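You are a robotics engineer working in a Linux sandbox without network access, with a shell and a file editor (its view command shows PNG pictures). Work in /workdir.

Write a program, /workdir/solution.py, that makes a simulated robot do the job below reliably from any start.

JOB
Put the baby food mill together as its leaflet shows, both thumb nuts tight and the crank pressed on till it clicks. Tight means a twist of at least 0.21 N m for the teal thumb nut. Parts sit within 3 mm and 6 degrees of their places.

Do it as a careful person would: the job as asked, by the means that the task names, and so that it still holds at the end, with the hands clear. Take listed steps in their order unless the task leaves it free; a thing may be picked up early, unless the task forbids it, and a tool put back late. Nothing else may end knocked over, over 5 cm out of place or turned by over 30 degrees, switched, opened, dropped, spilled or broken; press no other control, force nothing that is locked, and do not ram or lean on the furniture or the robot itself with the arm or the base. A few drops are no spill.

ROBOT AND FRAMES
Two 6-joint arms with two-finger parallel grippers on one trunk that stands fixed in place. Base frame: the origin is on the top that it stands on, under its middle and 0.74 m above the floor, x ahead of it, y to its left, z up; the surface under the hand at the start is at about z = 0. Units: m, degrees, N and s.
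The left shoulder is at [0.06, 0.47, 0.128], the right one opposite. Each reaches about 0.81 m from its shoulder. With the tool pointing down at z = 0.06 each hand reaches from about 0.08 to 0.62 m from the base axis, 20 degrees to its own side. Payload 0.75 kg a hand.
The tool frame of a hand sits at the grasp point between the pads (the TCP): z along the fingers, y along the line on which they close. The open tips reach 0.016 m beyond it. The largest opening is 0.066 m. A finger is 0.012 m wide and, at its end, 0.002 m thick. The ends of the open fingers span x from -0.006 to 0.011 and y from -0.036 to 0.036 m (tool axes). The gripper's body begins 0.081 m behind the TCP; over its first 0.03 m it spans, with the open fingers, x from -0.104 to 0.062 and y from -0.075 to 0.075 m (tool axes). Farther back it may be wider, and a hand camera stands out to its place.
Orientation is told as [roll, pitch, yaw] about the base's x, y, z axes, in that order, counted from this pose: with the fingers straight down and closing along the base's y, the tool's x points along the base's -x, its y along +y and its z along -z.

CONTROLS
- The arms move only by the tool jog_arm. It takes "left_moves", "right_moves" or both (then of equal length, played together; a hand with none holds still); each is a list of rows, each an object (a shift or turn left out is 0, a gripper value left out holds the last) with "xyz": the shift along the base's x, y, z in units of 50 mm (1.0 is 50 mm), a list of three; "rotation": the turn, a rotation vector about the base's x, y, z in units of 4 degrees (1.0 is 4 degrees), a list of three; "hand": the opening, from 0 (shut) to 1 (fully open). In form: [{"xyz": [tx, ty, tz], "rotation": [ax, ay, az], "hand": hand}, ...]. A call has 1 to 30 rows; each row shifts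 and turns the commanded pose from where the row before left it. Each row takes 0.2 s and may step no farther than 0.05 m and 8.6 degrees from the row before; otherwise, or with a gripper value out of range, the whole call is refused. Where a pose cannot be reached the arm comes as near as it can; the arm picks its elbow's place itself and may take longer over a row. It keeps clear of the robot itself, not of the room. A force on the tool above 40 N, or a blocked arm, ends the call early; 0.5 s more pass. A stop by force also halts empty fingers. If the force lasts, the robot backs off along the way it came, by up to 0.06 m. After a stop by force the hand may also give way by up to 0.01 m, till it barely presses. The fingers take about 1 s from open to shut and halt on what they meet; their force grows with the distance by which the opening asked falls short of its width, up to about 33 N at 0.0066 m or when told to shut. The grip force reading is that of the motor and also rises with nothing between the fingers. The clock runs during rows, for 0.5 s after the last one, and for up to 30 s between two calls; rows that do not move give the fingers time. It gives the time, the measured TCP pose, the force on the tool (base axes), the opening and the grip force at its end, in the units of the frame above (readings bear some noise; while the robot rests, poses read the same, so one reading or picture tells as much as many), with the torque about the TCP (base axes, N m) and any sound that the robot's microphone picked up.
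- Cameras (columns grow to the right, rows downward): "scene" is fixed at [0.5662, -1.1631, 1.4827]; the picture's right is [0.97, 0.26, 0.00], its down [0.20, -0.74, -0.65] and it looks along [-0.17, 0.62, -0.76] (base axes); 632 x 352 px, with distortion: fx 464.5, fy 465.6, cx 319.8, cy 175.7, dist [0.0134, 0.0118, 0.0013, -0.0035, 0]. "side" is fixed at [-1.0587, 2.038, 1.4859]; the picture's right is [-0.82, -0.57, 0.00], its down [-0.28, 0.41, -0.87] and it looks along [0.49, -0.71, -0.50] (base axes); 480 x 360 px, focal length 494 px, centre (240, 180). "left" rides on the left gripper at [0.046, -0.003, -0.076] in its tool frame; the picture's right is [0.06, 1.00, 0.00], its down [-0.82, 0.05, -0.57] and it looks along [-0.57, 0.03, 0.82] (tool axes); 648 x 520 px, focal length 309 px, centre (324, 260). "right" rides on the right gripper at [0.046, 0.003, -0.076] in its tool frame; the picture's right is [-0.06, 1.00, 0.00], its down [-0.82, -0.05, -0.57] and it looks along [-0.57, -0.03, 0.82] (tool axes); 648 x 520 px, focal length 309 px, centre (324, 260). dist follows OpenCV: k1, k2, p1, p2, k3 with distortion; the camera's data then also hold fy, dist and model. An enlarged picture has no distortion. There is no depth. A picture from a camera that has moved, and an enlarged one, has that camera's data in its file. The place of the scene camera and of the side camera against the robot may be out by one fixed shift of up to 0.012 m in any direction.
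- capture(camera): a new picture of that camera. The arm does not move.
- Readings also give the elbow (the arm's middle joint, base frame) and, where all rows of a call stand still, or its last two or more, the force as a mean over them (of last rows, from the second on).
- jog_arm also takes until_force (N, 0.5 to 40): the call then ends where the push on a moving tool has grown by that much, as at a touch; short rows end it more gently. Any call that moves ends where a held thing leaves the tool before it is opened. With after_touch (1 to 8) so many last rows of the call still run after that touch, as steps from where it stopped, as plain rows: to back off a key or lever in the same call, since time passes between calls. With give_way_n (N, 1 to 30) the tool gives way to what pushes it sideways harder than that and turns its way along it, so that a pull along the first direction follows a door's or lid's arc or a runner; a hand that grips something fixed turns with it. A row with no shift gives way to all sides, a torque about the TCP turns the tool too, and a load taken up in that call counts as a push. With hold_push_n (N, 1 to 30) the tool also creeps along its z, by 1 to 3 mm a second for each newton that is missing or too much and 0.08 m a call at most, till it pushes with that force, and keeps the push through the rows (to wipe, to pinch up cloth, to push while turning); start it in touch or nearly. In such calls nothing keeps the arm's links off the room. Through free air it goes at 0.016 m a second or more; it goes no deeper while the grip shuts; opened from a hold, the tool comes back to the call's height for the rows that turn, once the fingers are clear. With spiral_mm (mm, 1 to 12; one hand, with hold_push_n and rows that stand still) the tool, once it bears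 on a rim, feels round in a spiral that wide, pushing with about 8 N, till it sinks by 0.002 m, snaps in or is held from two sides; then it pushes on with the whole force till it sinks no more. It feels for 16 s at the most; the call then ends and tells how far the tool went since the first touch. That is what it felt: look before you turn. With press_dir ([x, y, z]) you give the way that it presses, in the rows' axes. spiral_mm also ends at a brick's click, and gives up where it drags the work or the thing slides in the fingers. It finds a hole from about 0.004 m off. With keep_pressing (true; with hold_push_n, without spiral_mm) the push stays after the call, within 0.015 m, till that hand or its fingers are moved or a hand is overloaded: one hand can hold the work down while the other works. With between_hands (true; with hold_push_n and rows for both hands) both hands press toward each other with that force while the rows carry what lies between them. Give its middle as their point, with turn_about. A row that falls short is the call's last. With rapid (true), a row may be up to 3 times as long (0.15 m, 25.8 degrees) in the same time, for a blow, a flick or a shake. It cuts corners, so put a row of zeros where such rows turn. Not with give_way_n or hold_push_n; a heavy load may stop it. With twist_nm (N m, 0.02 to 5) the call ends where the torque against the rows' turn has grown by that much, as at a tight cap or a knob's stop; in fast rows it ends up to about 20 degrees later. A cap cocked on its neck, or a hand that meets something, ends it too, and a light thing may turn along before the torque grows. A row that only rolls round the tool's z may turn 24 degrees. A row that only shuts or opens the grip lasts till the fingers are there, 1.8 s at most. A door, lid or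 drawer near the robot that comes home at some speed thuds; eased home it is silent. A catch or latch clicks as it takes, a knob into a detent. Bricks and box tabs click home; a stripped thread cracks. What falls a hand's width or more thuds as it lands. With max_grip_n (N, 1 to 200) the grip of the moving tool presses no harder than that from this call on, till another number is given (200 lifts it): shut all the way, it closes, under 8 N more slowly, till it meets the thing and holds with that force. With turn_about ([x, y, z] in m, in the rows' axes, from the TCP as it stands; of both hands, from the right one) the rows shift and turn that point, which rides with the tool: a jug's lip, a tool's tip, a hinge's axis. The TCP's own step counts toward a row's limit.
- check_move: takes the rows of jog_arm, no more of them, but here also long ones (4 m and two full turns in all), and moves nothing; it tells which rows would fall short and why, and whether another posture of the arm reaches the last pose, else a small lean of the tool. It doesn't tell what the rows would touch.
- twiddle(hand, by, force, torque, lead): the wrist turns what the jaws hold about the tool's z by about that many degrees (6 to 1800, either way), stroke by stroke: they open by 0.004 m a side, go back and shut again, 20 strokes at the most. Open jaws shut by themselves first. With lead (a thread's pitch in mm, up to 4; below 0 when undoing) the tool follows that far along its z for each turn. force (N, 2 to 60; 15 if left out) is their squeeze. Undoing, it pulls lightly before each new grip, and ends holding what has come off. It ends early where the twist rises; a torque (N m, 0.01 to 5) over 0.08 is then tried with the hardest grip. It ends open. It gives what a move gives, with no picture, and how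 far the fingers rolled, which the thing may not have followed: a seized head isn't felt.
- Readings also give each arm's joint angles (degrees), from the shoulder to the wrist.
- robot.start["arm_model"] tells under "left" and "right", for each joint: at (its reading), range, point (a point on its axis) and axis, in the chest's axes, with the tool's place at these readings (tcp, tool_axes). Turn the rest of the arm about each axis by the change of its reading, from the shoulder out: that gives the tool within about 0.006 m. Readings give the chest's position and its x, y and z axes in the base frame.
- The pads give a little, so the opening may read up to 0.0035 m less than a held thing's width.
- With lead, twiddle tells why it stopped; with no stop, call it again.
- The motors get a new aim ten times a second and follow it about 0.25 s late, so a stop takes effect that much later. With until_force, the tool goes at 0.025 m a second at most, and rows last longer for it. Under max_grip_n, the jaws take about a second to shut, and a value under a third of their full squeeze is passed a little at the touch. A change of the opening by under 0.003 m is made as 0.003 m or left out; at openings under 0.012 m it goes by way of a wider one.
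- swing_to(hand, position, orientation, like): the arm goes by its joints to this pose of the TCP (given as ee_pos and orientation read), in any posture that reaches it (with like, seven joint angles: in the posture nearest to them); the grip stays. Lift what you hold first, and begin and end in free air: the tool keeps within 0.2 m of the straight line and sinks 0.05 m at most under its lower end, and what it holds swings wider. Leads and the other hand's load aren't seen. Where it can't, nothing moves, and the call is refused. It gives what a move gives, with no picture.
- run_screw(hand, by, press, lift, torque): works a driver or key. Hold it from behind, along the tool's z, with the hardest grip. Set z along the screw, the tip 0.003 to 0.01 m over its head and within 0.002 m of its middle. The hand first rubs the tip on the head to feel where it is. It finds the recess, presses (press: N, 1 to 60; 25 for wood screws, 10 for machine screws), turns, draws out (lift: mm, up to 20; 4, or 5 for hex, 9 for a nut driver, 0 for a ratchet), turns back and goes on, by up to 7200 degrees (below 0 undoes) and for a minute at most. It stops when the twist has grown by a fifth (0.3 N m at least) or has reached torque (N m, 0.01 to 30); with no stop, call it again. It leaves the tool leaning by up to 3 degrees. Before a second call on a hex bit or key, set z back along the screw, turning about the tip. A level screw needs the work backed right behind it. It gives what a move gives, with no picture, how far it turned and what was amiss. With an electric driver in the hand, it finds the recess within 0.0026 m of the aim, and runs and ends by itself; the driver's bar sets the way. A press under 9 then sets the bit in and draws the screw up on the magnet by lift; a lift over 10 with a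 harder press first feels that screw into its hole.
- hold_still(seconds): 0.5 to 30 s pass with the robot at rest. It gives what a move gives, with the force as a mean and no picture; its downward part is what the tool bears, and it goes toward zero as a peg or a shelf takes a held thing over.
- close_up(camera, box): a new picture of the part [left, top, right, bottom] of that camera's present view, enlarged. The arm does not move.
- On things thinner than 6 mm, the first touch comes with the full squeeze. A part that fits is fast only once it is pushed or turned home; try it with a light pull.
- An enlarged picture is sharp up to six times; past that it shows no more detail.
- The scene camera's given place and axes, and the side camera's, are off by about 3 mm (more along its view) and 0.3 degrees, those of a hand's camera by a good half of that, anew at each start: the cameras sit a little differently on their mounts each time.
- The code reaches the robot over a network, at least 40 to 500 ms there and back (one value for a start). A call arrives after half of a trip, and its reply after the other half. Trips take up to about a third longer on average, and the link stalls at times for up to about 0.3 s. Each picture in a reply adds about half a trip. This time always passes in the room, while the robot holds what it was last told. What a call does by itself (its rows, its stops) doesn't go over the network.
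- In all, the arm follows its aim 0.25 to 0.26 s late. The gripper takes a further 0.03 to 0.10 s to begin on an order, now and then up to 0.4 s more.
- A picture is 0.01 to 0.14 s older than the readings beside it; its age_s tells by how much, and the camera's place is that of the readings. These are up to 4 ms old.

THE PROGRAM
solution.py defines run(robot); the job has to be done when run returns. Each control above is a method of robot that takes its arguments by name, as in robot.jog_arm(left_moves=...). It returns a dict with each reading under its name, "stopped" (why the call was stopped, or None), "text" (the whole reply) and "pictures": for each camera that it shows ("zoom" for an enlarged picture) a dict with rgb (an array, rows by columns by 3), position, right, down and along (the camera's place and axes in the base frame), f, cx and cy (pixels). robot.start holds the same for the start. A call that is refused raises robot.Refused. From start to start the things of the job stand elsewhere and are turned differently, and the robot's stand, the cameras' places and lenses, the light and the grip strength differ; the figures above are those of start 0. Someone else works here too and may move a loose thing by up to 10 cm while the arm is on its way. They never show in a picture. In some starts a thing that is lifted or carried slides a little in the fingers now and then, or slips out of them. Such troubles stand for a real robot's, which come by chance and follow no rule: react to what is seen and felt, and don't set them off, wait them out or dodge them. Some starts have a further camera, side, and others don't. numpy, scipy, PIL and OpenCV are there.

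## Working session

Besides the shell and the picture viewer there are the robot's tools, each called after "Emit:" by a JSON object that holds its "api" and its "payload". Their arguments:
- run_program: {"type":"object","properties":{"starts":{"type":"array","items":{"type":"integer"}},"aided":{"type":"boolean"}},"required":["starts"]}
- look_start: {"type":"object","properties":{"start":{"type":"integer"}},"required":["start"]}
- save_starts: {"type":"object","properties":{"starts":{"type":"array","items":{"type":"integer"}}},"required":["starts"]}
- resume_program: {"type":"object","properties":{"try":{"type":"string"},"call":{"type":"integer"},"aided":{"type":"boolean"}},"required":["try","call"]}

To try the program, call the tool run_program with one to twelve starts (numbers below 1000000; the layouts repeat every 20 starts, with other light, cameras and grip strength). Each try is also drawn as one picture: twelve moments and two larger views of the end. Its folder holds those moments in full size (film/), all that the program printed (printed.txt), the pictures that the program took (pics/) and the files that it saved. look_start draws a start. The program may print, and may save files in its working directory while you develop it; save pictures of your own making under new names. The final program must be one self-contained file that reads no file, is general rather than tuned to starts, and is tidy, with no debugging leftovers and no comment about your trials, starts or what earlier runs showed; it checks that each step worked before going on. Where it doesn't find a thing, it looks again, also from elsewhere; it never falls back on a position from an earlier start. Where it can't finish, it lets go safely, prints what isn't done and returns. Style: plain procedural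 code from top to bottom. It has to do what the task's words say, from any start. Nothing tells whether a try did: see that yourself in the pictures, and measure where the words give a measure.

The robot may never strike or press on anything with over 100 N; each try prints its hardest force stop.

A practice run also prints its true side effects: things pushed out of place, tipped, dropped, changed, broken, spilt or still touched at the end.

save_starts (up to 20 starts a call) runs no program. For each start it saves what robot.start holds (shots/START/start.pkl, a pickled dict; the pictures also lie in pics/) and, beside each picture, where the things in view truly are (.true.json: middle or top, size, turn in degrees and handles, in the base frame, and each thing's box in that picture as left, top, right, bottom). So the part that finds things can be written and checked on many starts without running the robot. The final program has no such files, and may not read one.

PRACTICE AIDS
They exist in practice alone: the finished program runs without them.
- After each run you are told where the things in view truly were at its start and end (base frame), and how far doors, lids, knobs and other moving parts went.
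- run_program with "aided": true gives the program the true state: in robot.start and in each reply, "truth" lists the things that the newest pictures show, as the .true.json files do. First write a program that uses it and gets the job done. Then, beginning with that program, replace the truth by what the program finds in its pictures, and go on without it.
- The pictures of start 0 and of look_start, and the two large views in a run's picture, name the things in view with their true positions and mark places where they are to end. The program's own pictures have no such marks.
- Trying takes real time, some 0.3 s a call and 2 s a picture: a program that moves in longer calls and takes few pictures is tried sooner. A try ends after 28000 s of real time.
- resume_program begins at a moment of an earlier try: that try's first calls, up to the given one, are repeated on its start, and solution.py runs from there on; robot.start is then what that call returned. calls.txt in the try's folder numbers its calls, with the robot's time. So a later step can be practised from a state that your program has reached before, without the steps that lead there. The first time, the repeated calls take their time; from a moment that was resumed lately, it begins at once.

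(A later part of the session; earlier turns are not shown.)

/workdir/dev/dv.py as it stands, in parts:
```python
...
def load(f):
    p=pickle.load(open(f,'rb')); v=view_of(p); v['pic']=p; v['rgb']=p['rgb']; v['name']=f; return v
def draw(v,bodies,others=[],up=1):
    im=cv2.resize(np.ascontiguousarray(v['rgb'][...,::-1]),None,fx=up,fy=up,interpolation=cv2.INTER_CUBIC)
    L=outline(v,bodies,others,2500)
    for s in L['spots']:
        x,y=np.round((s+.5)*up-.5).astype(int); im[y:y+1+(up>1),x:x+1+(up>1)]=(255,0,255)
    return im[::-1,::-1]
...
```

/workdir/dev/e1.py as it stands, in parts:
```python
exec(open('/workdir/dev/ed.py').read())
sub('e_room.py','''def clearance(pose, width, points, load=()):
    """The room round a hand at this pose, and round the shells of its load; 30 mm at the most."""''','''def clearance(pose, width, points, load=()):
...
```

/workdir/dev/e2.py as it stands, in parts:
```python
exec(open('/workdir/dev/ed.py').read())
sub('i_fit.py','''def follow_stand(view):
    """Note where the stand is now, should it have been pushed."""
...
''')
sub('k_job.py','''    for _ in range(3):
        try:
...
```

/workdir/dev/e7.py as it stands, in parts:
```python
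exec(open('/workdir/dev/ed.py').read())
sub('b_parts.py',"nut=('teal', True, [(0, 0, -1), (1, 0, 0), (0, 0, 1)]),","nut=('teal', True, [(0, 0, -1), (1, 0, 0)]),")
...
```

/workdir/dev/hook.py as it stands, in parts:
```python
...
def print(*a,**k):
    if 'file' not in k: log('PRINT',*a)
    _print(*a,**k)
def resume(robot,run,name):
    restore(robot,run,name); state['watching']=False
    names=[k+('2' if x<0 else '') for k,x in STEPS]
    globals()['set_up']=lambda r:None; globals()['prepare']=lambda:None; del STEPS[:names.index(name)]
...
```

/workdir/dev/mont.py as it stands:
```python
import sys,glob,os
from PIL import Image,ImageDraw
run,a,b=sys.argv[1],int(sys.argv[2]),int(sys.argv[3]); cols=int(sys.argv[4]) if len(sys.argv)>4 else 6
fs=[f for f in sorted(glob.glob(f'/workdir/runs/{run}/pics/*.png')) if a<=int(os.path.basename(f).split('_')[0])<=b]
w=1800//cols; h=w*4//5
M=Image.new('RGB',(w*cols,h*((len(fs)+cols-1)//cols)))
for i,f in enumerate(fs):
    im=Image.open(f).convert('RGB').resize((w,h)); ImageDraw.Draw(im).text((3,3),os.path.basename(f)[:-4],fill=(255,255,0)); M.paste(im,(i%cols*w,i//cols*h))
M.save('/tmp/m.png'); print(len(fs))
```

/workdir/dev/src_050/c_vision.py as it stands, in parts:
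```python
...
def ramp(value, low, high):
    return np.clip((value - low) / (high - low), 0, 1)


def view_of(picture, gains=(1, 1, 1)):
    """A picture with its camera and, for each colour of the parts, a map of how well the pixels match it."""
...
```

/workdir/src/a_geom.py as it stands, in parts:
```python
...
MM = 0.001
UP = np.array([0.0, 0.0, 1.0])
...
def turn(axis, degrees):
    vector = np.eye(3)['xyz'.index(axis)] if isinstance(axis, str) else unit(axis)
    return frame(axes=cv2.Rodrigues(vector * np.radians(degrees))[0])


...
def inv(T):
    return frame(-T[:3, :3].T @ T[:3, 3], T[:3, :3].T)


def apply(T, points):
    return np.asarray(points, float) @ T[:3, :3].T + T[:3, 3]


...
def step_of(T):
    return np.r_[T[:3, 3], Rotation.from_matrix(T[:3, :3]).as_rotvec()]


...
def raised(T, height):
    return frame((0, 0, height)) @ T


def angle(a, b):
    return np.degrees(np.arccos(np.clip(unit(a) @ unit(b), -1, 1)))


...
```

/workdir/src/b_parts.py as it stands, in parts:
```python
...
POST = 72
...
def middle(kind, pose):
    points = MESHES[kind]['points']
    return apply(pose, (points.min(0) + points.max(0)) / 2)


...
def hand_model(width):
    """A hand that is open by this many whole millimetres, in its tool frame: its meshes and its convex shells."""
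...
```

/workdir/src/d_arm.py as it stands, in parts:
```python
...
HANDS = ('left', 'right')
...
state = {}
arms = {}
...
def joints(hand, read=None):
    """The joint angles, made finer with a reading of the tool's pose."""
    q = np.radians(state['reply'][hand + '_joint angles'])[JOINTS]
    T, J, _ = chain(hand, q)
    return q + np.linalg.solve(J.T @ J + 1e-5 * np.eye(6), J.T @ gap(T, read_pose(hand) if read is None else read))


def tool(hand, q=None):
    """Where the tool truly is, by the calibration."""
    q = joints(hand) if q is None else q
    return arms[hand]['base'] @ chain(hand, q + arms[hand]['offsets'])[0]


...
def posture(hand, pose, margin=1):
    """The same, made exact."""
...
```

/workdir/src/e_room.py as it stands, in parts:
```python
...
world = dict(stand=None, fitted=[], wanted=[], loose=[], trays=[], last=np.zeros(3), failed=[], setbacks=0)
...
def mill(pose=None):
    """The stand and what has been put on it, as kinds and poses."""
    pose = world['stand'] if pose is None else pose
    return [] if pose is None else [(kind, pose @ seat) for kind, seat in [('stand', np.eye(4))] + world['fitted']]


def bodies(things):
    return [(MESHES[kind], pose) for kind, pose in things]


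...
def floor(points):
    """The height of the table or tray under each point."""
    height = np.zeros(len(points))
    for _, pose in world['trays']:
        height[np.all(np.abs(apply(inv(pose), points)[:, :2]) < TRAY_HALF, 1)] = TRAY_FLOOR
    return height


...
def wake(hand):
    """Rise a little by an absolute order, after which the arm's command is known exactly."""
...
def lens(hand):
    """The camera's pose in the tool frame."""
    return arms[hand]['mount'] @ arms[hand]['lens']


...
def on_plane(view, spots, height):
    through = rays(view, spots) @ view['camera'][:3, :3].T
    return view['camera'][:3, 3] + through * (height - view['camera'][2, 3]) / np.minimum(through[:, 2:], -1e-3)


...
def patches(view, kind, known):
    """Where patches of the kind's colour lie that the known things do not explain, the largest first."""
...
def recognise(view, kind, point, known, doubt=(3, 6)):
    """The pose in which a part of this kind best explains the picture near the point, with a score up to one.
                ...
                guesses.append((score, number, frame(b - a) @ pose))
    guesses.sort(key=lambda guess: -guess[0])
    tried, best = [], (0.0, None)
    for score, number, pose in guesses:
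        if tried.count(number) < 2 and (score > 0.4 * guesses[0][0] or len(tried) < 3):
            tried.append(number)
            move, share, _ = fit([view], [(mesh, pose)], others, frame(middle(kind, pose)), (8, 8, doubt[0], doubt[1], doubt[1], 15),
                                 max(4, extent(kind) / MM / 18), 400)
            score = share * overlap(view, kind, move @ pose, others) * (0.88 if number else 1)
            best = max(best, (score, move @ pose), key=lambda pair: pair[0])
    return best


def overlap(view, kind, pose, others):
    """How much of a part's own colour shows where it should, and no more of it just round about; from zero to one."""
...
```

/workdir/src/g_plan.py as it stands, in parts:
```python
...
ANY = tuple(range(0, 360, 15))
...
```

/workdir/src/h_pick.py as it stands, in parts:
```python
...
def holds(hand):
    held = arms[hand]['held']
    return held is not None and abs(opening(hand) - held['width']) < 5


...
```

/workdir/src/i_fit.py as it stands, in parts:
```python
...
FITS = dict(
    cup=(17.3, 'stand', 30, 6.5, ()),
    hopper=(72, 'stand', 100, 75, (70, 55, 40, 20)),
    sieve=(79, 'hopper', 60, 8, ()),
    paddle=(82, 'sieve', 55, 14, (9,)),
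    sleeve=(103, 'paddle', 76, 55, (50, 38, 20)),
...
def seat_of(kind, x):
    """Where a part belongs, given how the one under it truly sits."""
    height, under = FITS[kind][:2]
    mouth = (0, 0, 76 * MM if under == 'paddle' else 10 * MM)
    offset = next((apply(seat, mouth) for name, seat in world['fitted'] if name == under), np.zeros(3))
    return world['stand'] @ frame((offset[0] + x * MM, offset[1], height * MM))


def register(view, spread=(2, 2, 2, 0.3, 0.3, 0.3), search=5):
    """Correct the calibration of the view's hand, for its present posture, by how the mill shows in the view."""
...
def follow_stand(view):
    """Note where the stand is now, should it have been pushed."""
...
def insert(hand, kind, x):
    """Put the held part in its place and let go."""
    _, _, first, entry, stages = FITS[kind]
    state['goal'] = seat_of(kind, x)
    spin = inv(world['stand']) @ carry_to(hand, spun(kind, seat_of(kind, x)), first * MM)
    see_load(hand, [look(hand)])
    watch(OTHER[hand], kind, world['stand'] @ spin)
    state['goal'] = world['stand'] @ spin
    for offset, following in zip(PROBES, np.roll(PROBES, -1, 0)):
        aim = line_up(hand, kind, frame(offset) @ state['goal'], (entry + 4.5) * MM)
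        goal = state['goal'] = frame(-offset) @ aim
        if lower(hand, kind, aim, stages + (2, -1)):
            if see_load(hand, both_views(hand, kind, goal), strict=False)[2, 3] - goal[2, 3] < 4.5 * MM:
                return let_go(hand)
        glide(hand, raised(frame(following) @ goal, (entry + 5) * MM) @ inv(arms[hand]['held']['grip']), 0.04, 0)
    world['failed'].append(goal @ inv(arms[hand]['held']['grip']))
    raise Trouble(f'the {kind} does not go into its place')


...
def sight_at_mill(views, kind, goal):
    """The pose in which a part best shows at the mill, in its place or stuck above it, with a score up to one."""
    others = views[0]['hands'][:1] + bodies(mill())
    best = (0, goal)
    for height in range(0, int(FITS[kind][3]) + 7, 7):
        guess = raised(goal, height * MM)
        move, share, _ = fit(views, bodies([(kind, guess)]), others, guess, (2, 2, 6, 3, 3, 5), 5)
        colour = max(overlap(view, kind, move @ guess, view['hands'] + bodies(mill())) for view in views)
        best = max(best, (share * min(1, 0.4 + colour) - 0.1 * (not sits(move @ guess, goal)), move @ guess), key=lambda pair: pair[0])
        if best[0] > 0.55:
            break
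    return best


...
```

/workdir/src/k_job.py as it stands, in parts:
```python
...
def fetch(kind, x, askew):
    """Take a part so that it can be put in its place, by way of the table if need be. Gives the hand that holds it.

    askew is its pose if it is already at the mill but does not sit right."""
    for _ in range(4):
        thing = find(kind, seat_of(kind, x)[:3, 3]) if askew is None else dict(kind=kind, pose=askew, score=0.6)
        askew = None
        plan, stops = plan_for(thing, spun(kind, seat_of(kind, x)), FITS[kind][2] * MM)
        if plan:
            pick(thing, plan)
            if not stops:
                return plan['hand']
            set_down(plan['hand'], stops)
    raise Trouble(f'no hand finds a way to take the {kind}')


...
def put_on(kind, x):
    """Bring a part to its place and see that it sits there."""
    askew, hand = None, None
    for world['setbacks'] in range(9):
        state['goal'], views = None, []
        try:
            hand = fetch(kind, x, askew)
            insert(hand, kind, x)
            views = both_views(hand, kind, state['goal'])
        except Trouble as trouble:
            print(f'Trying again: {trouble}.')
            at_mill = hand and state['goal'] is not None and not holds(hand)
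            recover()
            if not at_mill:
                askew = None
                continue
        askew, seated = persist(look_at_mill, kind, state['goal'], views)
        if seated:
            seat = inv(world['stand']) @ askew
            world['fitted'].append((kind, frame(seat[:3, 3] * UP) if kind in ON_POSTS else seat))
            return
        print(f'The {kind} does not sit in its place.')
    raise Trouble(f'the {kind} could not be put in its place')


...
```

View /tmp/m.png

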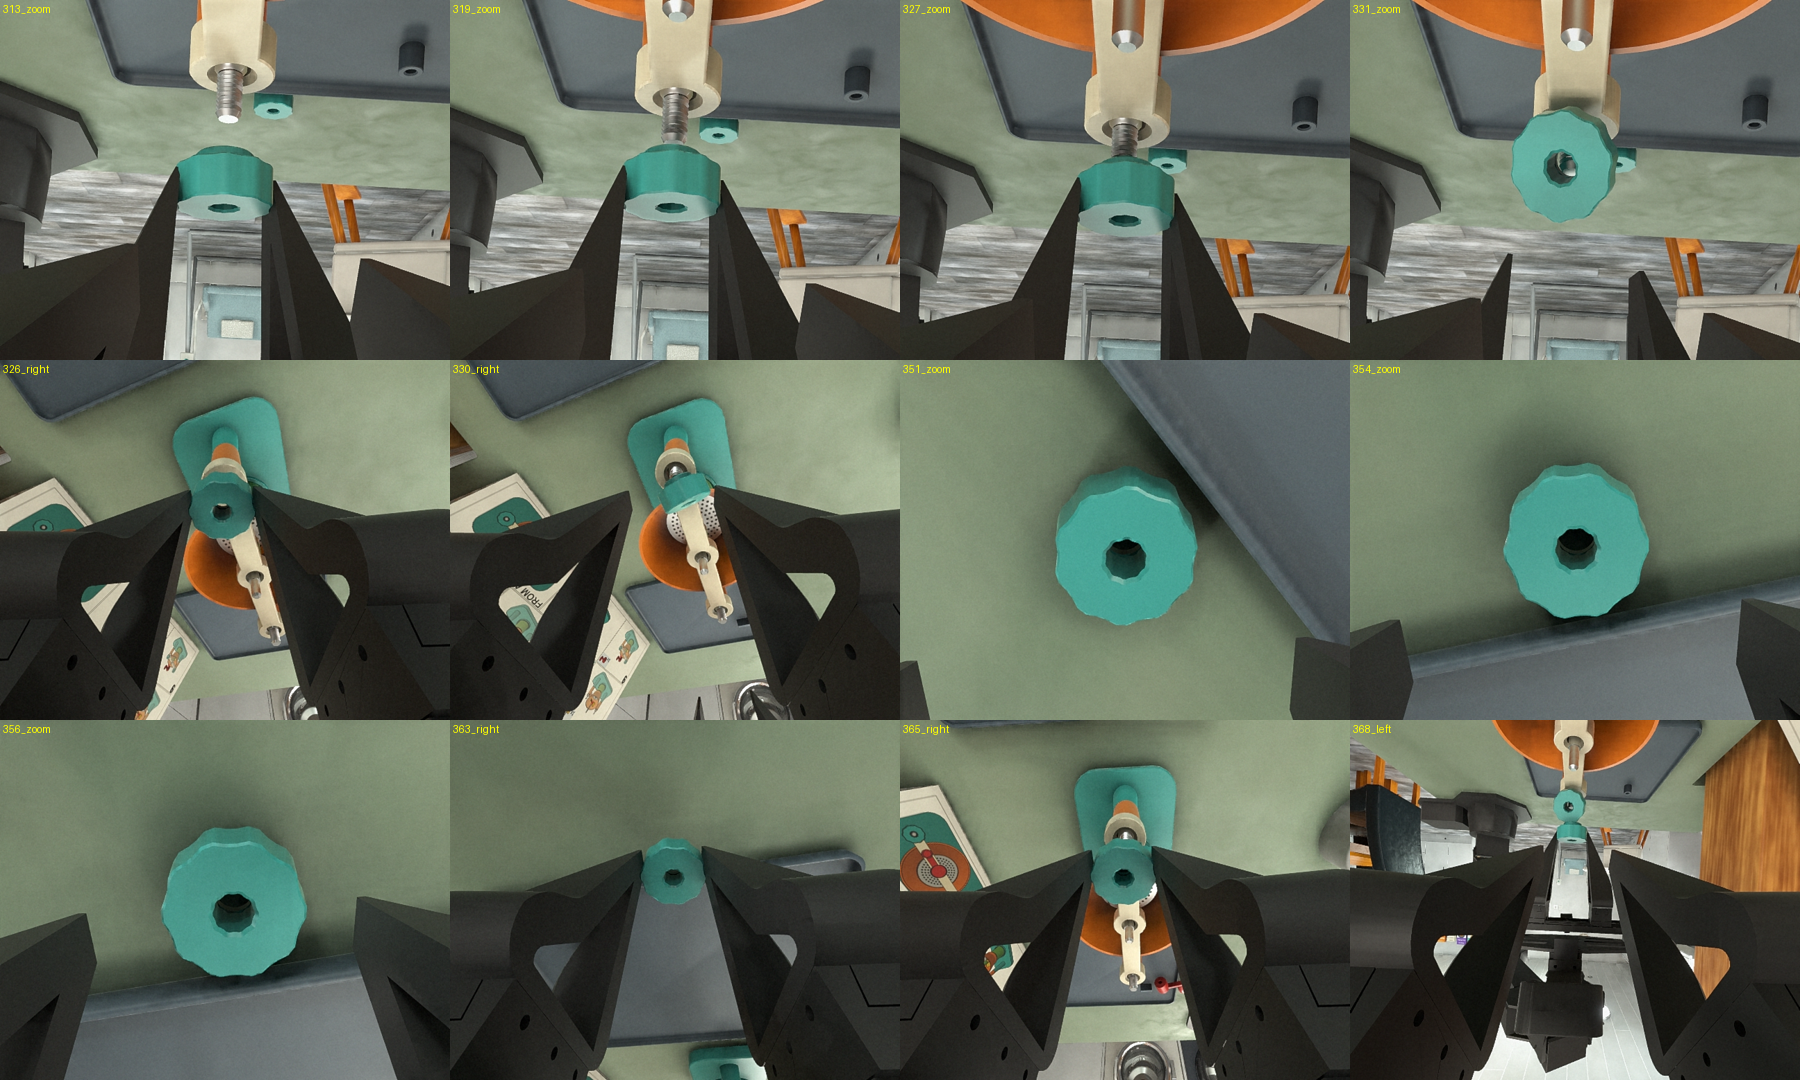

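```bash
cd /workdir; python - <<'E'
import glob,re,collections
seat=dict(cup=17.3,hopper=72,sieve=79,paddle=82,sleeve=103,bridge=129,nut=149,nut2=149,crank=146.5)
res=collections.defaultdict(list)
for f in sorted(glob.glob('runs/05[5-9]*/log.txt')+glob.glob('runs/06*/log.txt')):
    k=None; last=None
    for l in open(f):
        m=re.search(r'MARK (\w+)',l)
        if m: k=m.group(1); last=None
        m=re.search(r'load ([\d.]+) slid .* at \[(.*)\]',l)
        if m: last=[float(x) for x in m.group(2).split()]+[float(m.group(1))]
        m=re.search(r'sight_at_mill (\w+) (\d) .*\[(.*)\] (True|False)',l)
        if m and last and k:
            v=[float(x) for x in m.group(3).split()]
            res[k.rstrip('2')].append((round(last[2]-seat[k],1),round(v[2]-seat[k],1),m.group(4)[0],f[5:17])); last=None
import numpy as np
for k,v in res.items():
    a=np.array([x[0] for x in v]); b=np.array([x[1] for x in v])
    print(k,len(v),'held',np.percentile(a,[0,10,50,90,100]),'after',np.percentile(b,[0,10,50,90,100]), [x for x in v if x[0]>2.2 or x[2]=='F'][:14])
E
```

```text
nut 53 held [-4.   -0.48  0.    0.4   1.8 ] after [-7.9 -3.2  0.   0.4  1. ] [(-4.0, -3.9, 'F', '055_start80/'), (-0.3, -3.4, 'F', '055_start80/'), (0.0, -3.3, 'F', '055_start80/'), (1.8, -2.8, 'F', '055_start80/'), (-2.0, -4.5, 'F', '055_start80/'), (0.2, -7.9, 'F', '055_start80/'), (-0.3, -3.6, 'F', '055_start80/')]
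cup 21 held [0.2 0.3 0.4 0.6 0.8] after [0.1 0.2 0.3 0.5 0.7] []
hopper 22 held [-40.6    0.51   0.9    1.4    1.7 ] after [0.   0.72 1.1  1.39 1.6 ] []
sieve 22 held [-49.2   -8.71   0.1    0.97   1.6 ] after [-1.3  -0.98 -0.4   0.    0.2 ] []
paddle 21 held [-0.6  0.1  0.4  0.9  1. ] after [-0.4 -0.1  0.3  0.6  0.8] []
sleeve 21 held [-0.2  0.   0.4  1.   1.1] after [-0.1  0.1  0.3  0.7  0.9] []
crank 22 held [-0.4  -0.1   0.45  1.08  1.5 ] after [-1.3  -0.8  -0.4   0.19  0.5 ] []
bridge 20 held [-0.1   0.19  0.5   0.93  1.6 ] after [-0.1   0.    0.4   0.91  1.2 ] []
```

```bash
cd /workdir; cp dev/stub.py solution.py; cat dev/stub.py dev/brief.sh dev/lg.sh; cat dev/pv.py | head -40
```

```text
exec(open('/workdir/dev/hook.py').read())
#!/bin/bash
# brief.sh run : the key lines of every start of a run
for d in /workdir/runs/$1*; do echo "== $(basename $d)"; grep -E "MARK|PRINT|sight_at|plan_for|stopped in|heard|tighten" $d/log.txt | grep -v "torque grew" | sed 's/np.float64//; s/  */ /g; s/\[ /[/g; s/ \]/]/g; s/-0\. /0 /g; s/\. / /g; s/\.\]/]/g; s/ t[0-9]*\]/]/' | awk '/MARK/{m=$4; next} /sight_at/&&/True$/&&$6>0.6{printf "%s:%s ",$4,$6; next} /plan_for/&&!/None/{if($7+0<8) next} /tighten True/{printf "tight "; next} {print}' | cut -c1-${W:-150}; echo; done
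#!/bin/bash
# lg.sh run [from-pattern] [to-pattern]
cat /workdir/runs/$1*/log.txt | grep -v "head pan, tilt: \[[^]]*\]$" | sed -n "/${2:-.}/,/${3:-ZZZZ}/p" | sed 's/np.float64//; s/  */ /g; s/\[ /[/g; s/ \]/]/g; s/-0\. /0 /g; s/\. / /g; s/\.\]/]/g; s/ t[0-9]*\]/]/; s/0000000000*[0-9]//' | cut -c1-${W:-170}
import sys,pickle,cv2,numpy as np
# usage: pv.py run cols scale n...
run,cols,scale=sys.argv[1],int(sys.argv[2]),float(sys.argv[3])
import glob
a,_,b=run.partition('.'); run=glob.glob(f'/workdir/runs/{int(a):03d}_'+(f'start{b}' if b else '*'))[0]
ims=[]
for n in sys.argv[4:]:
    im=np.ascontiguousarray(pickle.load(open(f'{run}/v{int(n):03d}.pkl','rb'))['pic']['rgb'][::-1,::-1,::-1])
    im=cv2.resize(im,None,fx=scale,fy=scale,interpolation=cv2.INTER_AREA); cv2.putText(im,n,(3,14),0,0.5,(0,255,255)); ims.append(im)
h=max(i.shape[0] for i in ims); w=max(i.shape[1] for i in ims)
W=np.zeros((h*((len(ims)+cols-1)//cols),w*cols,3),np.uint8)
for k,i in enumerate(ims): W[k//cols*h:k//cols*h+i.shape[0],k%cols*w:k%cols*w+i.shape[1]]=i
cv2.imwrite('/workdir/dev/m.png',W)
```

Emit:
{"api": "run_program", "payload": {"starts": [121,122]}}

```text
start 121: the program ran to its end; ended at 1177 s after 649 calls; force stops 0; side effects: none; picture: runs/067_start121/film.png
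truly, at the start (base frame, m): food mill stand middle [0.295, 0.02, 0.077], turned -90.0 degrees; green catch cup middle [0.277, 0.432, 0.024], turned -123.0 degrees; orange mill hopper middle [0.385, 0.275, 0.033], turned -90.0 degrees; sieve disc middle [0.367, -0.259, 0.013], turned -88.0 degrees; yellow mill paddle middle [0.413, -0.385, 0.038], turned -96.0 degrees; green spacer sleeve middle [0.396, -0.325, 0.016], turned -18.0 degrees; cream mill bridge middle [0.26, -0.235, 0.01], turned -90.0 degrees; teal thumb nut middle [0.321, -0.37, 0.008], turned 167.0 degrees; red mill crank middle [0.22, 0.31, 0.017], turned -161.0 degrees; paddle tray middle [0.335, -0.235, 0.01], turned -90.0 degrees; food mill leaflet middle [0.588, 0.139, 0.133], turned -88.0 degrees; hopper tray middle [0.335, 0.275, 0.01], turned -90.0 degrees
truly, at the end (base frame, m): food mill stand middle [0.293, 0.017, 0.077], turned -91.0 degrees; green catch cup middle [0.294, 0.015, 0.042], turned 175.0 degrees; orange mill hopper middle [0.293, 0.017, 0.1], turned -91.0 degrees; sieve disc middle [0.294, 0.016, 0.087], turned -39.0 degrees; yellow mill paddle middle [0.294, 0.016, 0.121], turned -91.0 degrees; green spacer sleeve middle [0.294, 0.017, 0.115], turned -19.0 degrees; cream mill bridge middle [0.294, 0.016, 0.135], turned -91.0 degrees; teal thumb nut middle [0.293, -0.055, 0.149], turned 17.0 degrees; teal thumb nut middle [0.294, 0.089, 0.149], turned 110.0 degrees; red mill crank middle [0.307, 0.024, 0.167], turned 31.0 degrees; hopper tray middle [0.335, 0.275, 0.01], turned -90.0 degrees; paddle tray middle [0.335, -0.235, 0.01], turned -90.0 degrees; food mill leaflet middle [0.588, 0.139, 0.133], turned -88.0 degrees
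Trying again: the bridge is not where it was.
The mill is put together.

start 122: the program ran to its end; ended at 1032 s after 589 calls; force stops 0; side effects: none; picture: runs/067_start122/film.png
truly, at the start (base frame, m): food mill stand middle [0.245, 0.02, 0.077], turned -90.0 degrees; green catch cup middle [0.22, 0.22, 0.028], turned -90.0 degrees; orange mill hopper middle [0.367, 0.338, 0.033], turned -85.0 degrees; sieve disc middle [0.358, -0.204, 0.013], turned 136.0 degrees; yellow mill paddle middle [0.434, -0.373, 0.038], turned -102.0 degrees; green spacer sleeve middle [0.311, -0.348, 0.017], turned 45.0 degrees; cream mill bridge middle [0.21, -0.235, 0.01], turned -90.0 degrees; teal thumb nut middle [0.073, -0.293, 0.008], turned 34.0 degrees; teal thumb nut middle [0.261, -0.315, 0.012], turned 169.0 degrees; red mill crank middle [0.21, 0.38, 0.017], turned 91.0 degrees; paddle tray middle [0.285, -0.235, 0.01], turned -90.0 degrees; food mill leaflet middle [0.547, 0.174, 0.133], turned -89.0 degrees; hopper tray middle [0.285, 0.275, 0.01], turned -90.0 degrees
truly, at the end (base frame, m): food mill stand middle [0.242, 0.021, 0.077], turned -90.0 degrees; green catch cup middle [0.244, 0.021, 0.042], turned -90.0 degrees; orange mill hopper middle [0.243, 0.022, 0.101], turned -90.0 degrees; sieve disc middle [0.243, 0.022, 0.087], turned -174.0 degrees; yellow mill paddle middle [0.243, 0.022, 0.121], turned -90.0 degrees; green spacer sleeve middle [0.243, 0.022, 0.115], turned 140.0 degrees; cream mill bridge middle [0.243, 0.022, 0.135], turned -90.0 degrees; teal thumb nut middle [0.242, 0.093, 0.149], turned 37.0 degrees; teal thumb nut middle [0.243, -0.051, 0.149], turned 157.0 degrees; red mill crank middle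 [0.257, 0.014, 0.167], turned -28.0 degrees; hopper tray middle [0.283, 0.284, 0.01], turned -90.0 degrees; paddle tray middle [0.285, -0.238, 0.01], turned -89.0 degrees; food mill leaflet middle [0.547, 0.174, 0.133], turned -89.0 degrees
The mill is put together.
```

```bash
cd /workdir; grep MARK runs/067_start121/log.txt; dev/lg.sh 067_start121 'MARK nut$' 'sight_at_mill' | tail -16; ls runs/066_start122/pics/*.png | sed 's/.*pics.//;s/.png//' | awk -F_ '$1>130 && $1<215' | tr '\n' ' '; python dev/mont.py 066_start122 140 200 8
```

```text
[c46 v20 t20] MARK cup
[c81 v34 t24] MARK hopper
[c118 v48 t30] MARK sieve
[c159 v64 t39] MARK paddle
[c194 v78 t45] MARK sleeve
[c229 v92 t50] MARK bridge
[c268 v108 t55] MARK nut
[c430 v133 t64] MARK nut2
[c580 v162 t78] MARK crank
[c275 v110] glide r [-0.4 1 -0.9 0 0 -0.1] F [0 -1 1]
[c276 v111] sharpen 0.86 [98.7 -263.6 9.8] [0.01 0 1]
[c280 v111] glide r [0.2 1.4 0.3 0.6 -0.1 0.3] F [1 -2 1]
[c281 v111] grip r 0 -> 28.2 33.7
[c282 v111] glide r [0.4 0.4 0.8 0.1 -0.1 -0.1] F [0 0 -1]
[c283 v112] load 0.89 slid [-0.7 -1.1 -0.3 0 0 0] at [285.4 -188.5 30.9 0.3 -0.5 89.5]
[c285 v113] load 0.93 slid [0.6 0.2 0.4 0 0 -0] at [71.7 -0.6 166.5 -0.1 -0.1 75]
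[c289 v116] load 0.79 slid [-1 0 -0.2 0 0 0] at [71.1 -0.7 167.9 -0.1 -0.2 75.1]
[c293 v116] glide r [-0.2 0.2 0.9 0.1 0 0] F [0 -1 -0]
[c295 v118] load 0.78 slid [-0.1 -0.2 0.2 0 0 -0] at [72.3 0.4 157.4 0 -0.1 75.1]
[c296 v118] glide r [0.6 0.6 2.2 0.2 0.1 0] F [-2 -3 -8]
[c297 v118] glide r [0.3 0.1 -1.6 0.1 0.1 0] F [-2 -3 -1]
[c299 v120] load 0.76 slid [0 -0.1 0.1 0 0 -0] at [71.7 0 149.4 0.1 -0.2 75.1]
[c300 v120] grip r 39 -> 39.1 0.1
[c301 v120] glide r [0.2 0.2 -4.4 -0.1 0.1 0.1] F [0 -2 -1]
[c303 v122] sight_at_mill nut 2 0.73 share 0.73 [71.6 -0.1 148.5 0.2 -0.5 75.3] True
134_left 135_zoom 138_zoom 142_zoom 144_zoom 149_right 159_left 160_zoom 163_right 164_zoom 168_left 169_zoom 172_right 175_zoom 176_right 178_zoom 182_zoom 184_zoom 188_right 191_right 197_zoom 201_zoom 203_zoom 207_right 209_right 211_zoom 212_right 214_zoom 18
```

View /tmp/m.png

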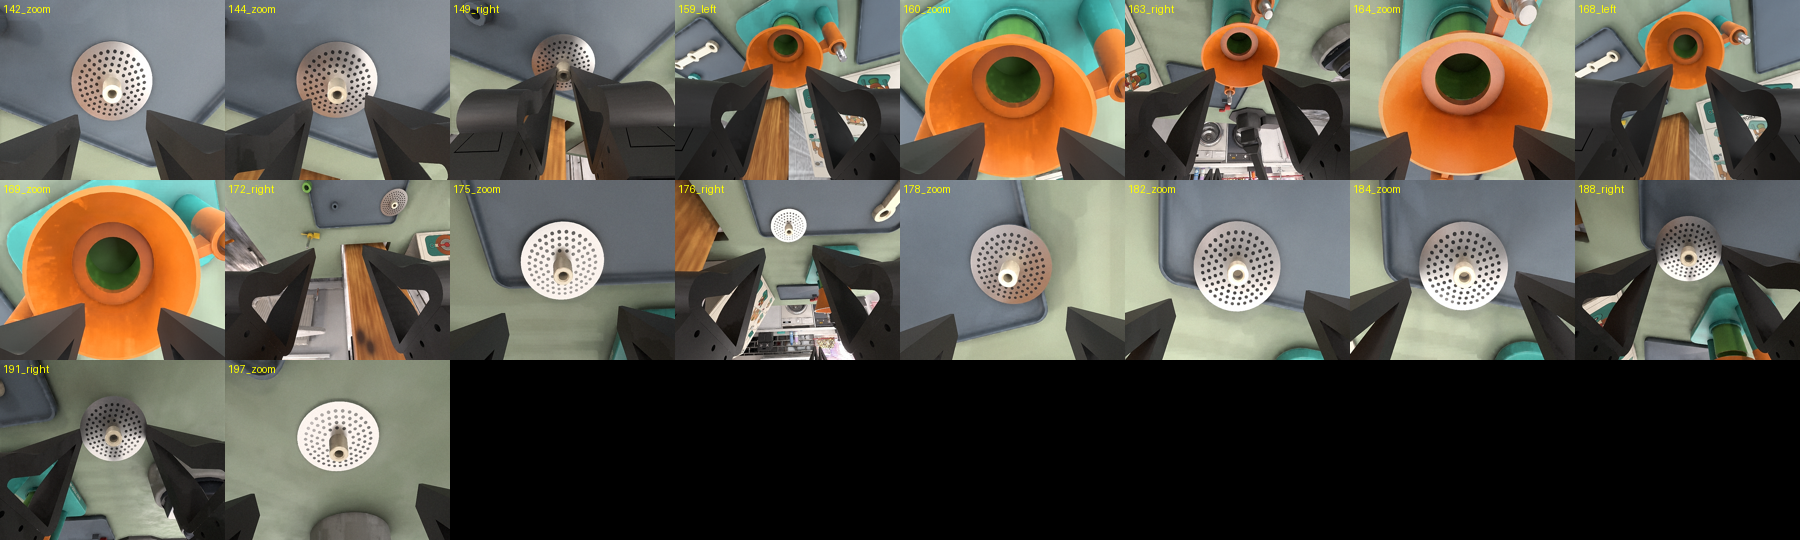

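```bash
cd /workdir; cat dev/off.py | head -30; cat > dev/foreign.py <<'E'
# views of a run without logs, with the calibration of another run of the same start
import glob,pickle,json
from PIL import Image
for _f in sorted(glob.glob('/workdir/src/*.py')): exec(compile(open(_f).read(),_f,'exec'))
np.set_printoptions(precision=2,suppress=True,linewidth=170)
def calib(pkl):
    d=pickle.load(open(pkl,'rb')); world.update(d['world']); arms.update(d['arms'])
    for h in HANDS: arms[h]['base']=arms[h]['footing']; arms[h]['held']=None
def fview(run,name,hand,width=66):
    j=json.load(open(f'/workdir/runs/{run}/pics/{name}.json')); j=j.get('camera',j) if isinstance(j.get('camera'),dict) else j
    j['rgb']=np.array(Image.open(f'/workdir/runs/{run}/pics/{name}.png').convert('RGB'))
    v=view_of(j,arms[hand]['gains']); read=v['camera']@inv(arms[hand]['lens'])
    keep={k:arms[hand][k] for k in('offsets','base')}; arms[hand].update(offsets=np.zeros(6),base=np.eye(4)); q=posture(hand,read,-30); arms[hand].update(keep)
    v.update(hand=hand,q=q,tool=tool(hand,q),camera=tool(hand,q)@lens(hand),rgb=j['rgb']); v['hands']=[(hand_model(width)['fingers'],v['tool'])]
    return v
E
cat runs/066_start122/pics/178_zoom.json | head -c 500; python - <<'E'
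exec(open('/workdir/dev/foreign.py').read())
calib('/workdir/runs/067_start122/mark_sieve.pkl')
_f=fit
def fit(views,b,*a,**k):
    r=_f(views,b,*a,**k); p=r[0]@b[0][1]
    print('   up',p[2,:3],'mid',(middle('sieve',p)*1000).round(),'share',round(r[1],2),'ov',round(overlap(views[0],'sieve',p,a[0]),2)); return r
for n in('175_zoom','178_zoom','197_zoom'):
    v=fview('066_start122',n,'right'); ps=patches(v,'sieve',mill()); print(n,np.round(ps,3))
    c=on_plane(v,v['size']/2,0.015)[0]
    for p in ps[:1]+[c]:
        s,pose=recognise(v,'sieve',p,mill()); print(' ->',round(s,2),pose[2,:3])
E
```

```text
# offline: all sources, with a fake robot that only has a start
import sys,pickle,glob,os,time
for _f in sorted(glob.glob('/workdir/src/*.py')): exec(compile(open(_f).read(),_f,'exec'))
exec(open('/workdir/dev/dv.py').read().split('\n',2)[2])
class Fake:
    def __init__(s,i): s.start=pickle.load(open(f'/workdir/shots/{i}/start.pkl','rb'))
def boot(i=0): set_up(Fake(i))
def rundir(r):
    r=str(r); a,_,b=r.partition('.'); return glob.glob(f'/workdir/runs/{int(a):03d}_'+(f'start{b}' if b else '*'))[0]
def recall(r,n):
    """restore the state at view n of run r and give the view"""
    d=pickle.load(open(f'{rundir(r)}/v{n:03d}.pkl','rb'))
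    if 'robot' not in state: boot()
    world.update(d['world']); [arms[h].update({k:v for k,v in d['arms'][h].items() if k!='limits'}) for h in HANDS]; state['reply']=d['reply']
    v=view_of(d['pic'],arms[d['extra']['hand']].get('gains',(1,1,1))); v.update(d['extra']); v['rgb']=d['pic']['rgb']; h=v['hand']
    v['hands']=[(hand_model(opening(h))['fingers'],v['tool']),(hand_model(opening(OTHER[h]))['whole'],tool(OTHER[h]))]
    return v
def crop(v,bs,S=400,others=None,margin=20):
    im=draw(v,bs,v['hands'] if others is None else others,3); f=np.vstack([pixels(v,apply(p,m['points'])) for m,p in bs]); f=(v['size']-1-f)*3
    lo=np.maximum(f.min(0)-margin,0).astype(int); hi=(f.max(0)+margin).astype(int); im=im[lo[1]:hi[1],lo[0]:hi[0]]; k=S/max(im.shape[:2]); return cv2.resize(im,None,fx=k,fy=k,interpolation=cv2.INTER_AREA)
def shape_fit(make,par,free,groups,poses,others=lambda v:v['hands'],spread=(20,20,20,5,5,5),iters=3,search=2):
    """joint refinement of shape parameters with a free pose per group of views"""
    par=dict(par)
    for it in range(iters):
        mesh=make(par); H=np.zeros((len(free),)*2); g=np.zeros(len(free)); sh=[]
        D=[(make({**par,k:par[k]+0.02})['points']-mesh['points'])/0.02 for k in free]
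        for i,G in enumerate(groups):
            M,s,_=fit(G,[(mesh,poses[i])],others(G[0]),poses[i],spread,search); poses[i]=T=M@poses[i]; sh.append(s); Hh=0; gg=0
            for v in G:
                L=outline(v,[(mesh,T)],others(v),1500)
{"position": [0.285, -0.1224, 0.1947], "right": [0.2512, 0.9673, -0.0351], "down": [0.6785, -0.1501, 0.7191], "along": [0.6903, -0.2044, -0.694], "f": 724.7, "cx": 312.3, "cy": 536.4, "age_s": 0.04}175_zoom [[ 0.36 -0.15  0.01]]
   up [-0.06  0.04  1.  ] mid [ 366. -131.   12.] share 0.46 ov 0.81
   up [-0.44  0.08 -0.9 ] mid [ 367. -142.   13.] share 0.5 ov 0.86
   up [-0.46 -0.06 -0.89] mid [ 364. -141.   13.] share 0.49 ov 0.86
 -> 0.37 [-0.44  0.08 -0.9 ]
   up [0. 0. 1.] mid [ 365. -136.    9.] share 0.46 ov 0.84
   up [-0.43  0.06 -0.9 ] mid [ 366. -140.   15.] share 0.48 ov 0.84
   up [-0.49 -0.01 -0.87] mid [ 364. -141.   13.] share 0.5 ov 0.85
 -> 0.39 [0. 0. 1.]
178_zoom [[ 0.36 -0.14  0.01]
 [ 0.44 -0.1   0.01]]
   up [-0.01  0.17  0.99] mid [ 366. -141.   15.] share 0.86 ov 0.93
   up [-0.2   0.04 -0.98] mid [ 365. -138.    4.] share 1.0 ov 0.94
   up [-0.3   0.05 -0.95] mid [ 363. -137.   12.] share 0.6 ov 0.89
 -> 0.82 [-0.2   0.04 -0.98]
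   up [-0.01  0.17  0.99] mid [ 366. -141.   15.] share 0.86 ov 0.93
   up [-0.3   0.04 -0.95] mid [ 363. -137.   12.] share 0.58 ov 0.89
   up [-0.34  0.02 -0.94] mid [ 364. -138.   14.] share 0.54 ov 0.85
 -> 0.8 [-0.01  0.17  0.99]
197_zoom [[ 0.11 -0.12  0.01]]
   up [ 0.01 -0.01  1.  ] mid [ 102. -106.    9.] share 0.78 ov 0.96
   up [-0.49 -0.03 -0.87] mid [ 114. -110.   13.] share 0.25 ov 0.73
   up [-0.51 -0.   -0.86] mid [ 104. -117.   12.] share 0.35 ov 0.67
 -> 0.75 [ 0.01 -0.01  1.  ]
   up [ 0.01 -0.01  1.  ] mid [ 102. -106.    9.] share 0.78 ov 0.96
   up [-0.47 -0.05 -0.88] mid [ 113. -114.   13.] share 0.29 ov 0.75
   up [-0.46 -0.02 -0.89] mid [ 110. -117.   13.] share 0.24 ov 0.73
 -> 0.75 [ 0.01 -0.01  1.  ]
```

```bash
cd /workdir; cat dev/ed.py; python - <<'E'
exec(open('/workdir/dev/ed.py').read())
def rep(f,a,b):
    p='/workdir/src/'+f; s=open(p).read(); assert s.count(a)==1,(f,a); open(p,'w').write(s.replace(a,b))
rep('e_room.py',"""            score = share * overlap(view, kind, move @ pose, others) * (0.88 if number else 1)
""","""            points = apply(move @ pose, mesh['points'])
            sunk = ramp((floor(points) - points[:, 2]).max() / MM, doubt[0], 3 * doubt[0])
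            score = share * overlap(view, kind, move @ pose, others) * (0.88 if number else 1) * (1 - 0.3 * sunk)
""")
rep('i_fit.py',"- goal[2, 3] < 4.5 * MM:","- goal[2, 3] < min(4.5, entry / 2) * MM:")
rep('i_fit.py','''    """The pose in which a part best shows at the mill, in its place or stuck above it, with a score up to one."""
    others = views[0]['hands'][:1] + bodies(mill())
    best = (0, goal)
    for height in range(0, int(FITS[kind][3]) + 7, 7):
        guess = raised(goal, height * MM)
        move, share, _ = fit(views, bodies([(kind, guess)]), others, guess, (2, 2, 6, 3, 3, 5), 5)
''','''    """The pose in which a part best shows at the mill, in its place, stuck above it or cocked, with a score up to one."""
    others = views[0]['hands'][:1] + bodies(mill())
    guesses = [(raised(goal, height * MM), (2, 2, 6, 3, 3, 5)) for height in range(0, int(FITS[kind][3]) + 7, 7)]
    for lean, bearing in product((22, 44), ANY[::3]) if kind == 'nut' else ():
        guesses.append((raised(goal, 3 * MM) @ turn('z', bearing) @ turn('y', lean), (2, 2, 2, 10, 10, 1)))
    best = (0, goal)
    for guess, spread in guesses:
        move, share, _ = fit(views, bodies([(kind, guess)]), others, guess, spread, 5)
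''')
rep('k_job.py',"""    askew, hand = None, None
    for world['setbacks'] in range(9):
        state['goal'], views = None, []
""","""    askew = None
    for world['setbacks'] in range(9):
        state['goal'], views = None if askew is None else state['goal'], []
""")
rep('k_job.py',"at_mill = hand and state['goal'] is not None and not holds(hand)","at_mill = state['goal'] is not None and not any(map(holds, HANDS))")
E
cat > /tmp/t.py <<'E'
exec(open('/workdir/dev/foreign.py').read())
exec(open('/workdir/dev/dv.py').read().split('\n',2)[2])
calib('/workdir/runs/067_start121/mark_nut.pkl')
def rel(p): s=step_of(inv(world['stand'])@p); return (s[:3]*1000).round(1),'lean',round(angle(p[:3,2],UP))
ims=[]
for a,b,h in(('334_left','335_zoom','left'),('339_right','340_zoom','right'),('343_left','344_zoom','left')):
    arms[h]['base']=arms[h]['footing']
    v=fview('066_start121',a,h); follow_stand(v); register(v); z=fview('066_start121',b,h)
    goal=seat_of('nut',POST); s,p=sight_at_mill([z],'nut',goal); print(b,round(s,2),*rel(p),(inv(world['stand'])@p)[:3,2])
    ims.append(cv2.resize(draw(z,bodies([('nut',p)]),z['hands'],1),(500,400)))
cv2.imwrite('/tmp/m.png',np.hstack(ims))
E
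python /tmp/t.py
```

```text
def sub(f,a,b,c=1):
    f='/workdir/src/'+f if '/' not in f else f
    s=open(f).read(); assert a in s,(f,a); open(f,'w').write(s.replace(a,b,c))
335_zoom 0.9 [ 71.2  -1.1 150.9] lean 59 [-0.84 -0.17  0.52]
340_zoom 0.86 [ 72.2  -0.9 151.8] lean 58 [-0.83 -0.17  0.53]
344_zoom 0.9 [ 71.2  -1.3 151.2] lean 59 [-0.84 -0.17  0.51]
```

```bash
cd /workdir; cat > solution.py <<'E'
exec(open('/workdir/dev/hook.py').read())
_r=run
def run(robot):
    resume(robot,'067_start121','nut')
    for h in HANDS:
        arms[h]['held']=None; arms[h]['base']=arms[h]['footing']; arms[h]['command']=joints(h); wake(h)
    g=globals(); keep={k:g[k] for k in('fetch','insert','both_views')}
    def once(*a): g.update(keep); state['goal']=seat_of('nut',POST); return []
    g.update(fetch=lambda *a:'right',insert=lambda *a:None,both_views=once)
    world['loose']=[t for t in world['loose'] if not(t['kind']=='nut' and t['pose'][0,3]<0.2)]
    _r(robot)
E
```

```text
(no output)
```

Emit:
{"api": "resume_program", "payload": {"try": "066_start121", "call": 287}}

```text
start 121: the program ran to its end; ended at 1162 s after 329 calls; force stops 0; side effects: none; picture: runs/068_start121/film.png
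truly, at the start (base frame, m): food mill stand middle [0.295, 0.02, 0.077], turned -90.0 degrees; green catch cup middle [0.277, 0.432, 0.024], turned -123.0 degrees; orange mill hopper middle [0.385, 0.275, 0.033], turned -90.0 degrees; sieve disc middle [0.367, -0.259, 0.013], turned -88.0 degrees; yellow mill paddle middle [0.413, -0.385, 0.038], turned -96.0 degrees; green spacer sleeve middle [0.396, -0.325, 0.016], turned -18.0 degrees; cream mill bridge middle [0.26, -0.235, 0.01], turned -90.0 degrees; teal thumb nut middle [0.321, -0.37, 0.008], turned 167.0 degrees; red mill crank middle [0.22, 0.31, 0.017], turned -161.0 degrees; paddle tray middle [0.335, -0.235, 0.01], turned -90.0 degrees; food mill leaflet middle [0.588, 0.139, 0.133], turned -88.0 degrees; hopper tray middle [0.335, 0.275, 0.01], turned -90.0 degrees
truly, at the end (base frame, m): food mill stand middle [0.298, 0.023, 0.077], turned -89.0 degrees; green catch cup middle [0.298, 0.022, 0.042], turned -170.0 degrees; orange mill hopper middle [0.298, 0.023, 0.101], turned -89.0 degrees; sieve disc middle [0.299, 0.023, 0.087], turned -51.0 degrees; yellow mill paddle middle [0.299, 0.023, 0.121], turned -89.0 degrees; green spacer sleeve middle [0.299, 0.023, 0.115], turned -17.0 degrees; cream mill bridge middle [0.298, 0.023, 0.135], turned -89.0 degrees; teal thumb nut middle [0.299, -0.049, 0.149], turned -57.0 degrees; teal thumb nut middle [0.296, 0.095, 0.149], turned 140.0 degrees; red mill crank middle [0.314, 0.027, 0.167], turned 17.0 degrees; hopper tray middle [0.335, 0.275, 0.01], turned -90.0 degrees; paddle tray middle [0.335, -0.235, 0.01], turned -90.0 degrees; food mill leaflet middle [0.588, 0.139, 0.133], turned -88.0 degrees
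The nut does not sit in its place.
The mill is put together.
```

```bash
cd /workdir; W=140 dev/lg.sh 068_start121 'MARK nut$' 'nut_height' | grep -v -E "glide|register" | head -40
```

```text
[c270 v0] MARK nut
[c274 v2] sight_at_mill nut 1 0.9 share 1.0 [71.2 -1.1 150.8 85.5 13.9 -154.5] False
[c278 v4] sight_at_mill nut 1 0.84 share 0.94 [72.2 -0.6 152.4 83.4 15.2 -154.2] False
[c282 v6] sight_at_mill nut 1 0.9 share 1.0 [71.1 -1.2 151.2 85.7 13.8 -153.4] False
[c282 v6] PRINT The nut does not sit in its place.
[c282 v6] plan_for nut direct ('left', 2.4, 'w', 29, 49, 'tilt', 25, [0.3, 0.0, 4.5])
[c283 v6] grip l 49 -> 49.0 0.1
[c285 v7] sharpen 0.75 [287.9 -43.5 156] [-0.85 -0.1 0.51]
[c287 v8] sharpen 0.7 [287.9 -43.4 156.1] [-0.86 -0.09 0.51]
[c289 v8] grip l 0 -> 26.9 32.6
[c291 v9] load 0.97 slid [0.3 -1.2 0.3 0 0 -0] at [70.3 0.5 180 85.6 13 -152.3]
[c294 v10] load 0.82 slid [0.6 0.9 0.4 0 0 0] at [71.9 1.2 167.2 0 0.1 14.8]
[c298 v13] load 0.9 slid [-0.4 0.2 0.9 0 0 0] at [72.3 1.3 167.9 0.2 0 14.9]
[c303 v15] load 0.9 slid [-0.4 -0.5 0 0 0 -0] at [72.1 -0.2 160.1 0.1 0 14.9]
[c309 v17] load 0.92 slid [0.1 0 0.2 0 0 -0] at [72.6 -0.5 148.5 -0.2 -0.1 14.9]
[c310 v17] grip l 38 -> 37.699999999999996 0.0
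[c313 v19] sight_at_mill nut 2 0.99 share 0.99 [72.5 -0.5 148.5 -0.4 -0.4 13.1] True
[c315 v19] grip r 40 -> 39.4 0.1
[c319 v20] grip l 46 -> 45.6 0.0
[c327 v22] grip l 0 -> 21.4 33.0
[c328 v23] nut_height 7.1 0.98
```

```bash
cd /workdir; python - <<'E'
import glob,re
for f in sorted(glob.glob('runs/0[3-6]*/log.txt')):
    L=open(f).read().split('\n'); k=None; last=''; n=0
    for i,l in enumerate(L):
        m=re.search(r'MARK (\w+)',l)
        if m: k=m.group(1)
        if re.search(r'grip [lr] 0 ->',l): n=0; last=''
        m=re.search(r'load .* at \[(.*)\]',l)
        if m: n+=1; last=' '.join(m.group(1).split()[:3])
        if re.search(r'left the (tool|fingers)|slipped|no longer',l) and 'PRINT' not in l and '!!' not in l: print(f[5:17],k,'loads',n,last,'|',re.sub(r'.*?\] ','',l)[:70])
E
```

```text
035_start2/l sieve loads 5 0.1 1.1 91.1 | heard: thud stopped in row 18 (right hand): the held thing left the to
035_start3/l sleeve loads 8 0.7 1.2 163.2 | jog_arm heard: thud stopped in row 10 (left hand): the held thing left
038_start41/ sieve loads 3 0.4 0.6 136.7 | jog_arm stopped in row 4 (right hand): the held thing left the tool; t
038_start42/ sleeve loads 1 370.8 63. 30.8 | jog_arm heard: thud stopped in row 15 (right hand): the held thing lef
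038_start42/ sleeve loads 1 167.8 149.1 29.4 | jog_arm heard: thud stopped in row 14 (right hand): the held thing lef
038_start42/ sleeve loads 1 77.1 57.7 28.1 | jog_arm heard: thud, thud stopped in row 15 (right hand): the held thi
038_start42/ sleeve loads 5 -2.9 1. 159.6 | jog_arm heard: thud, thud stops so far: 1 stopped in row 7 (right hand
038_start42/ sleeve loads 1 215.4 23.9 32.5 | jog_arm heard: thud stops so far: 1 stopped in row 15 (right hand): th
038_start42/ sleeve loads 1 110.4 141.6 31.6 | jog_arm heard: thud stops so far: 1 stopped in row 14 (right hand): th
038_start42/ sleeve loads 2 -6.1 16. 164.2 | jog_arm heard: thud stops so far: 1 stopped in row 3 (left hand): the 
038_start43/ crank loads 0  | jog_arm stopped in row 5 (left hand): the held thing left the tool; th
038_start44/ cup loads 1 -410.4 -17.2 27.6 | jog_arm heard: thud stopped in row 26 (left hand): the held thing left
038_start50/ sieve loads 0  | jog_arm stopped in row 5 (right hand): the held thing left the tool; t
038_start52/ cup loads 0  | jog_arm stopped in row 5 (left hand): the held thing left the tool; th
047_start60/ sieve loads 1 406.8 48.2 27.1 | jog_arm heard: thud stopped in row 5 (right hand): the held thing left
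047_start74/ crank loads 1 -281.7 -41.3 46.8 | jog_arm stopped in row 8 (left hand): the held thing left the tool; th
051_start80/ nut2 loads 1 285.4 -213.8 26.9 | jog_arm stopped in row 11 (right hand): the held thing left the tool; 
056_start80/ cup loads 0  | jog_arm stopped in row 5 (left hand): the held thing left the tool; th
061_start102 hopper loads 0  | jog_arm stopped in row 5 (left hand): the held thing left the tool; th
061_start109 nut2 loads 1 411.2 4.8 29.3 | jog_arm stopped in row 21 (right hand): the held thing left the tool; 
064_start113 sieve loads 1 200.9 111.6 29.8 | jog_arm stopped in row 7 (right hand): the held thing left the tool; t
064_start118 hopper loads 1 -255. 27.1 31.4 | jog_arm stopped in row 6 (left hand): the held thing left the tool; th
```

```bash
cd /workdir; cp dev/stub.py solution.py
```

```text
(no output)
```

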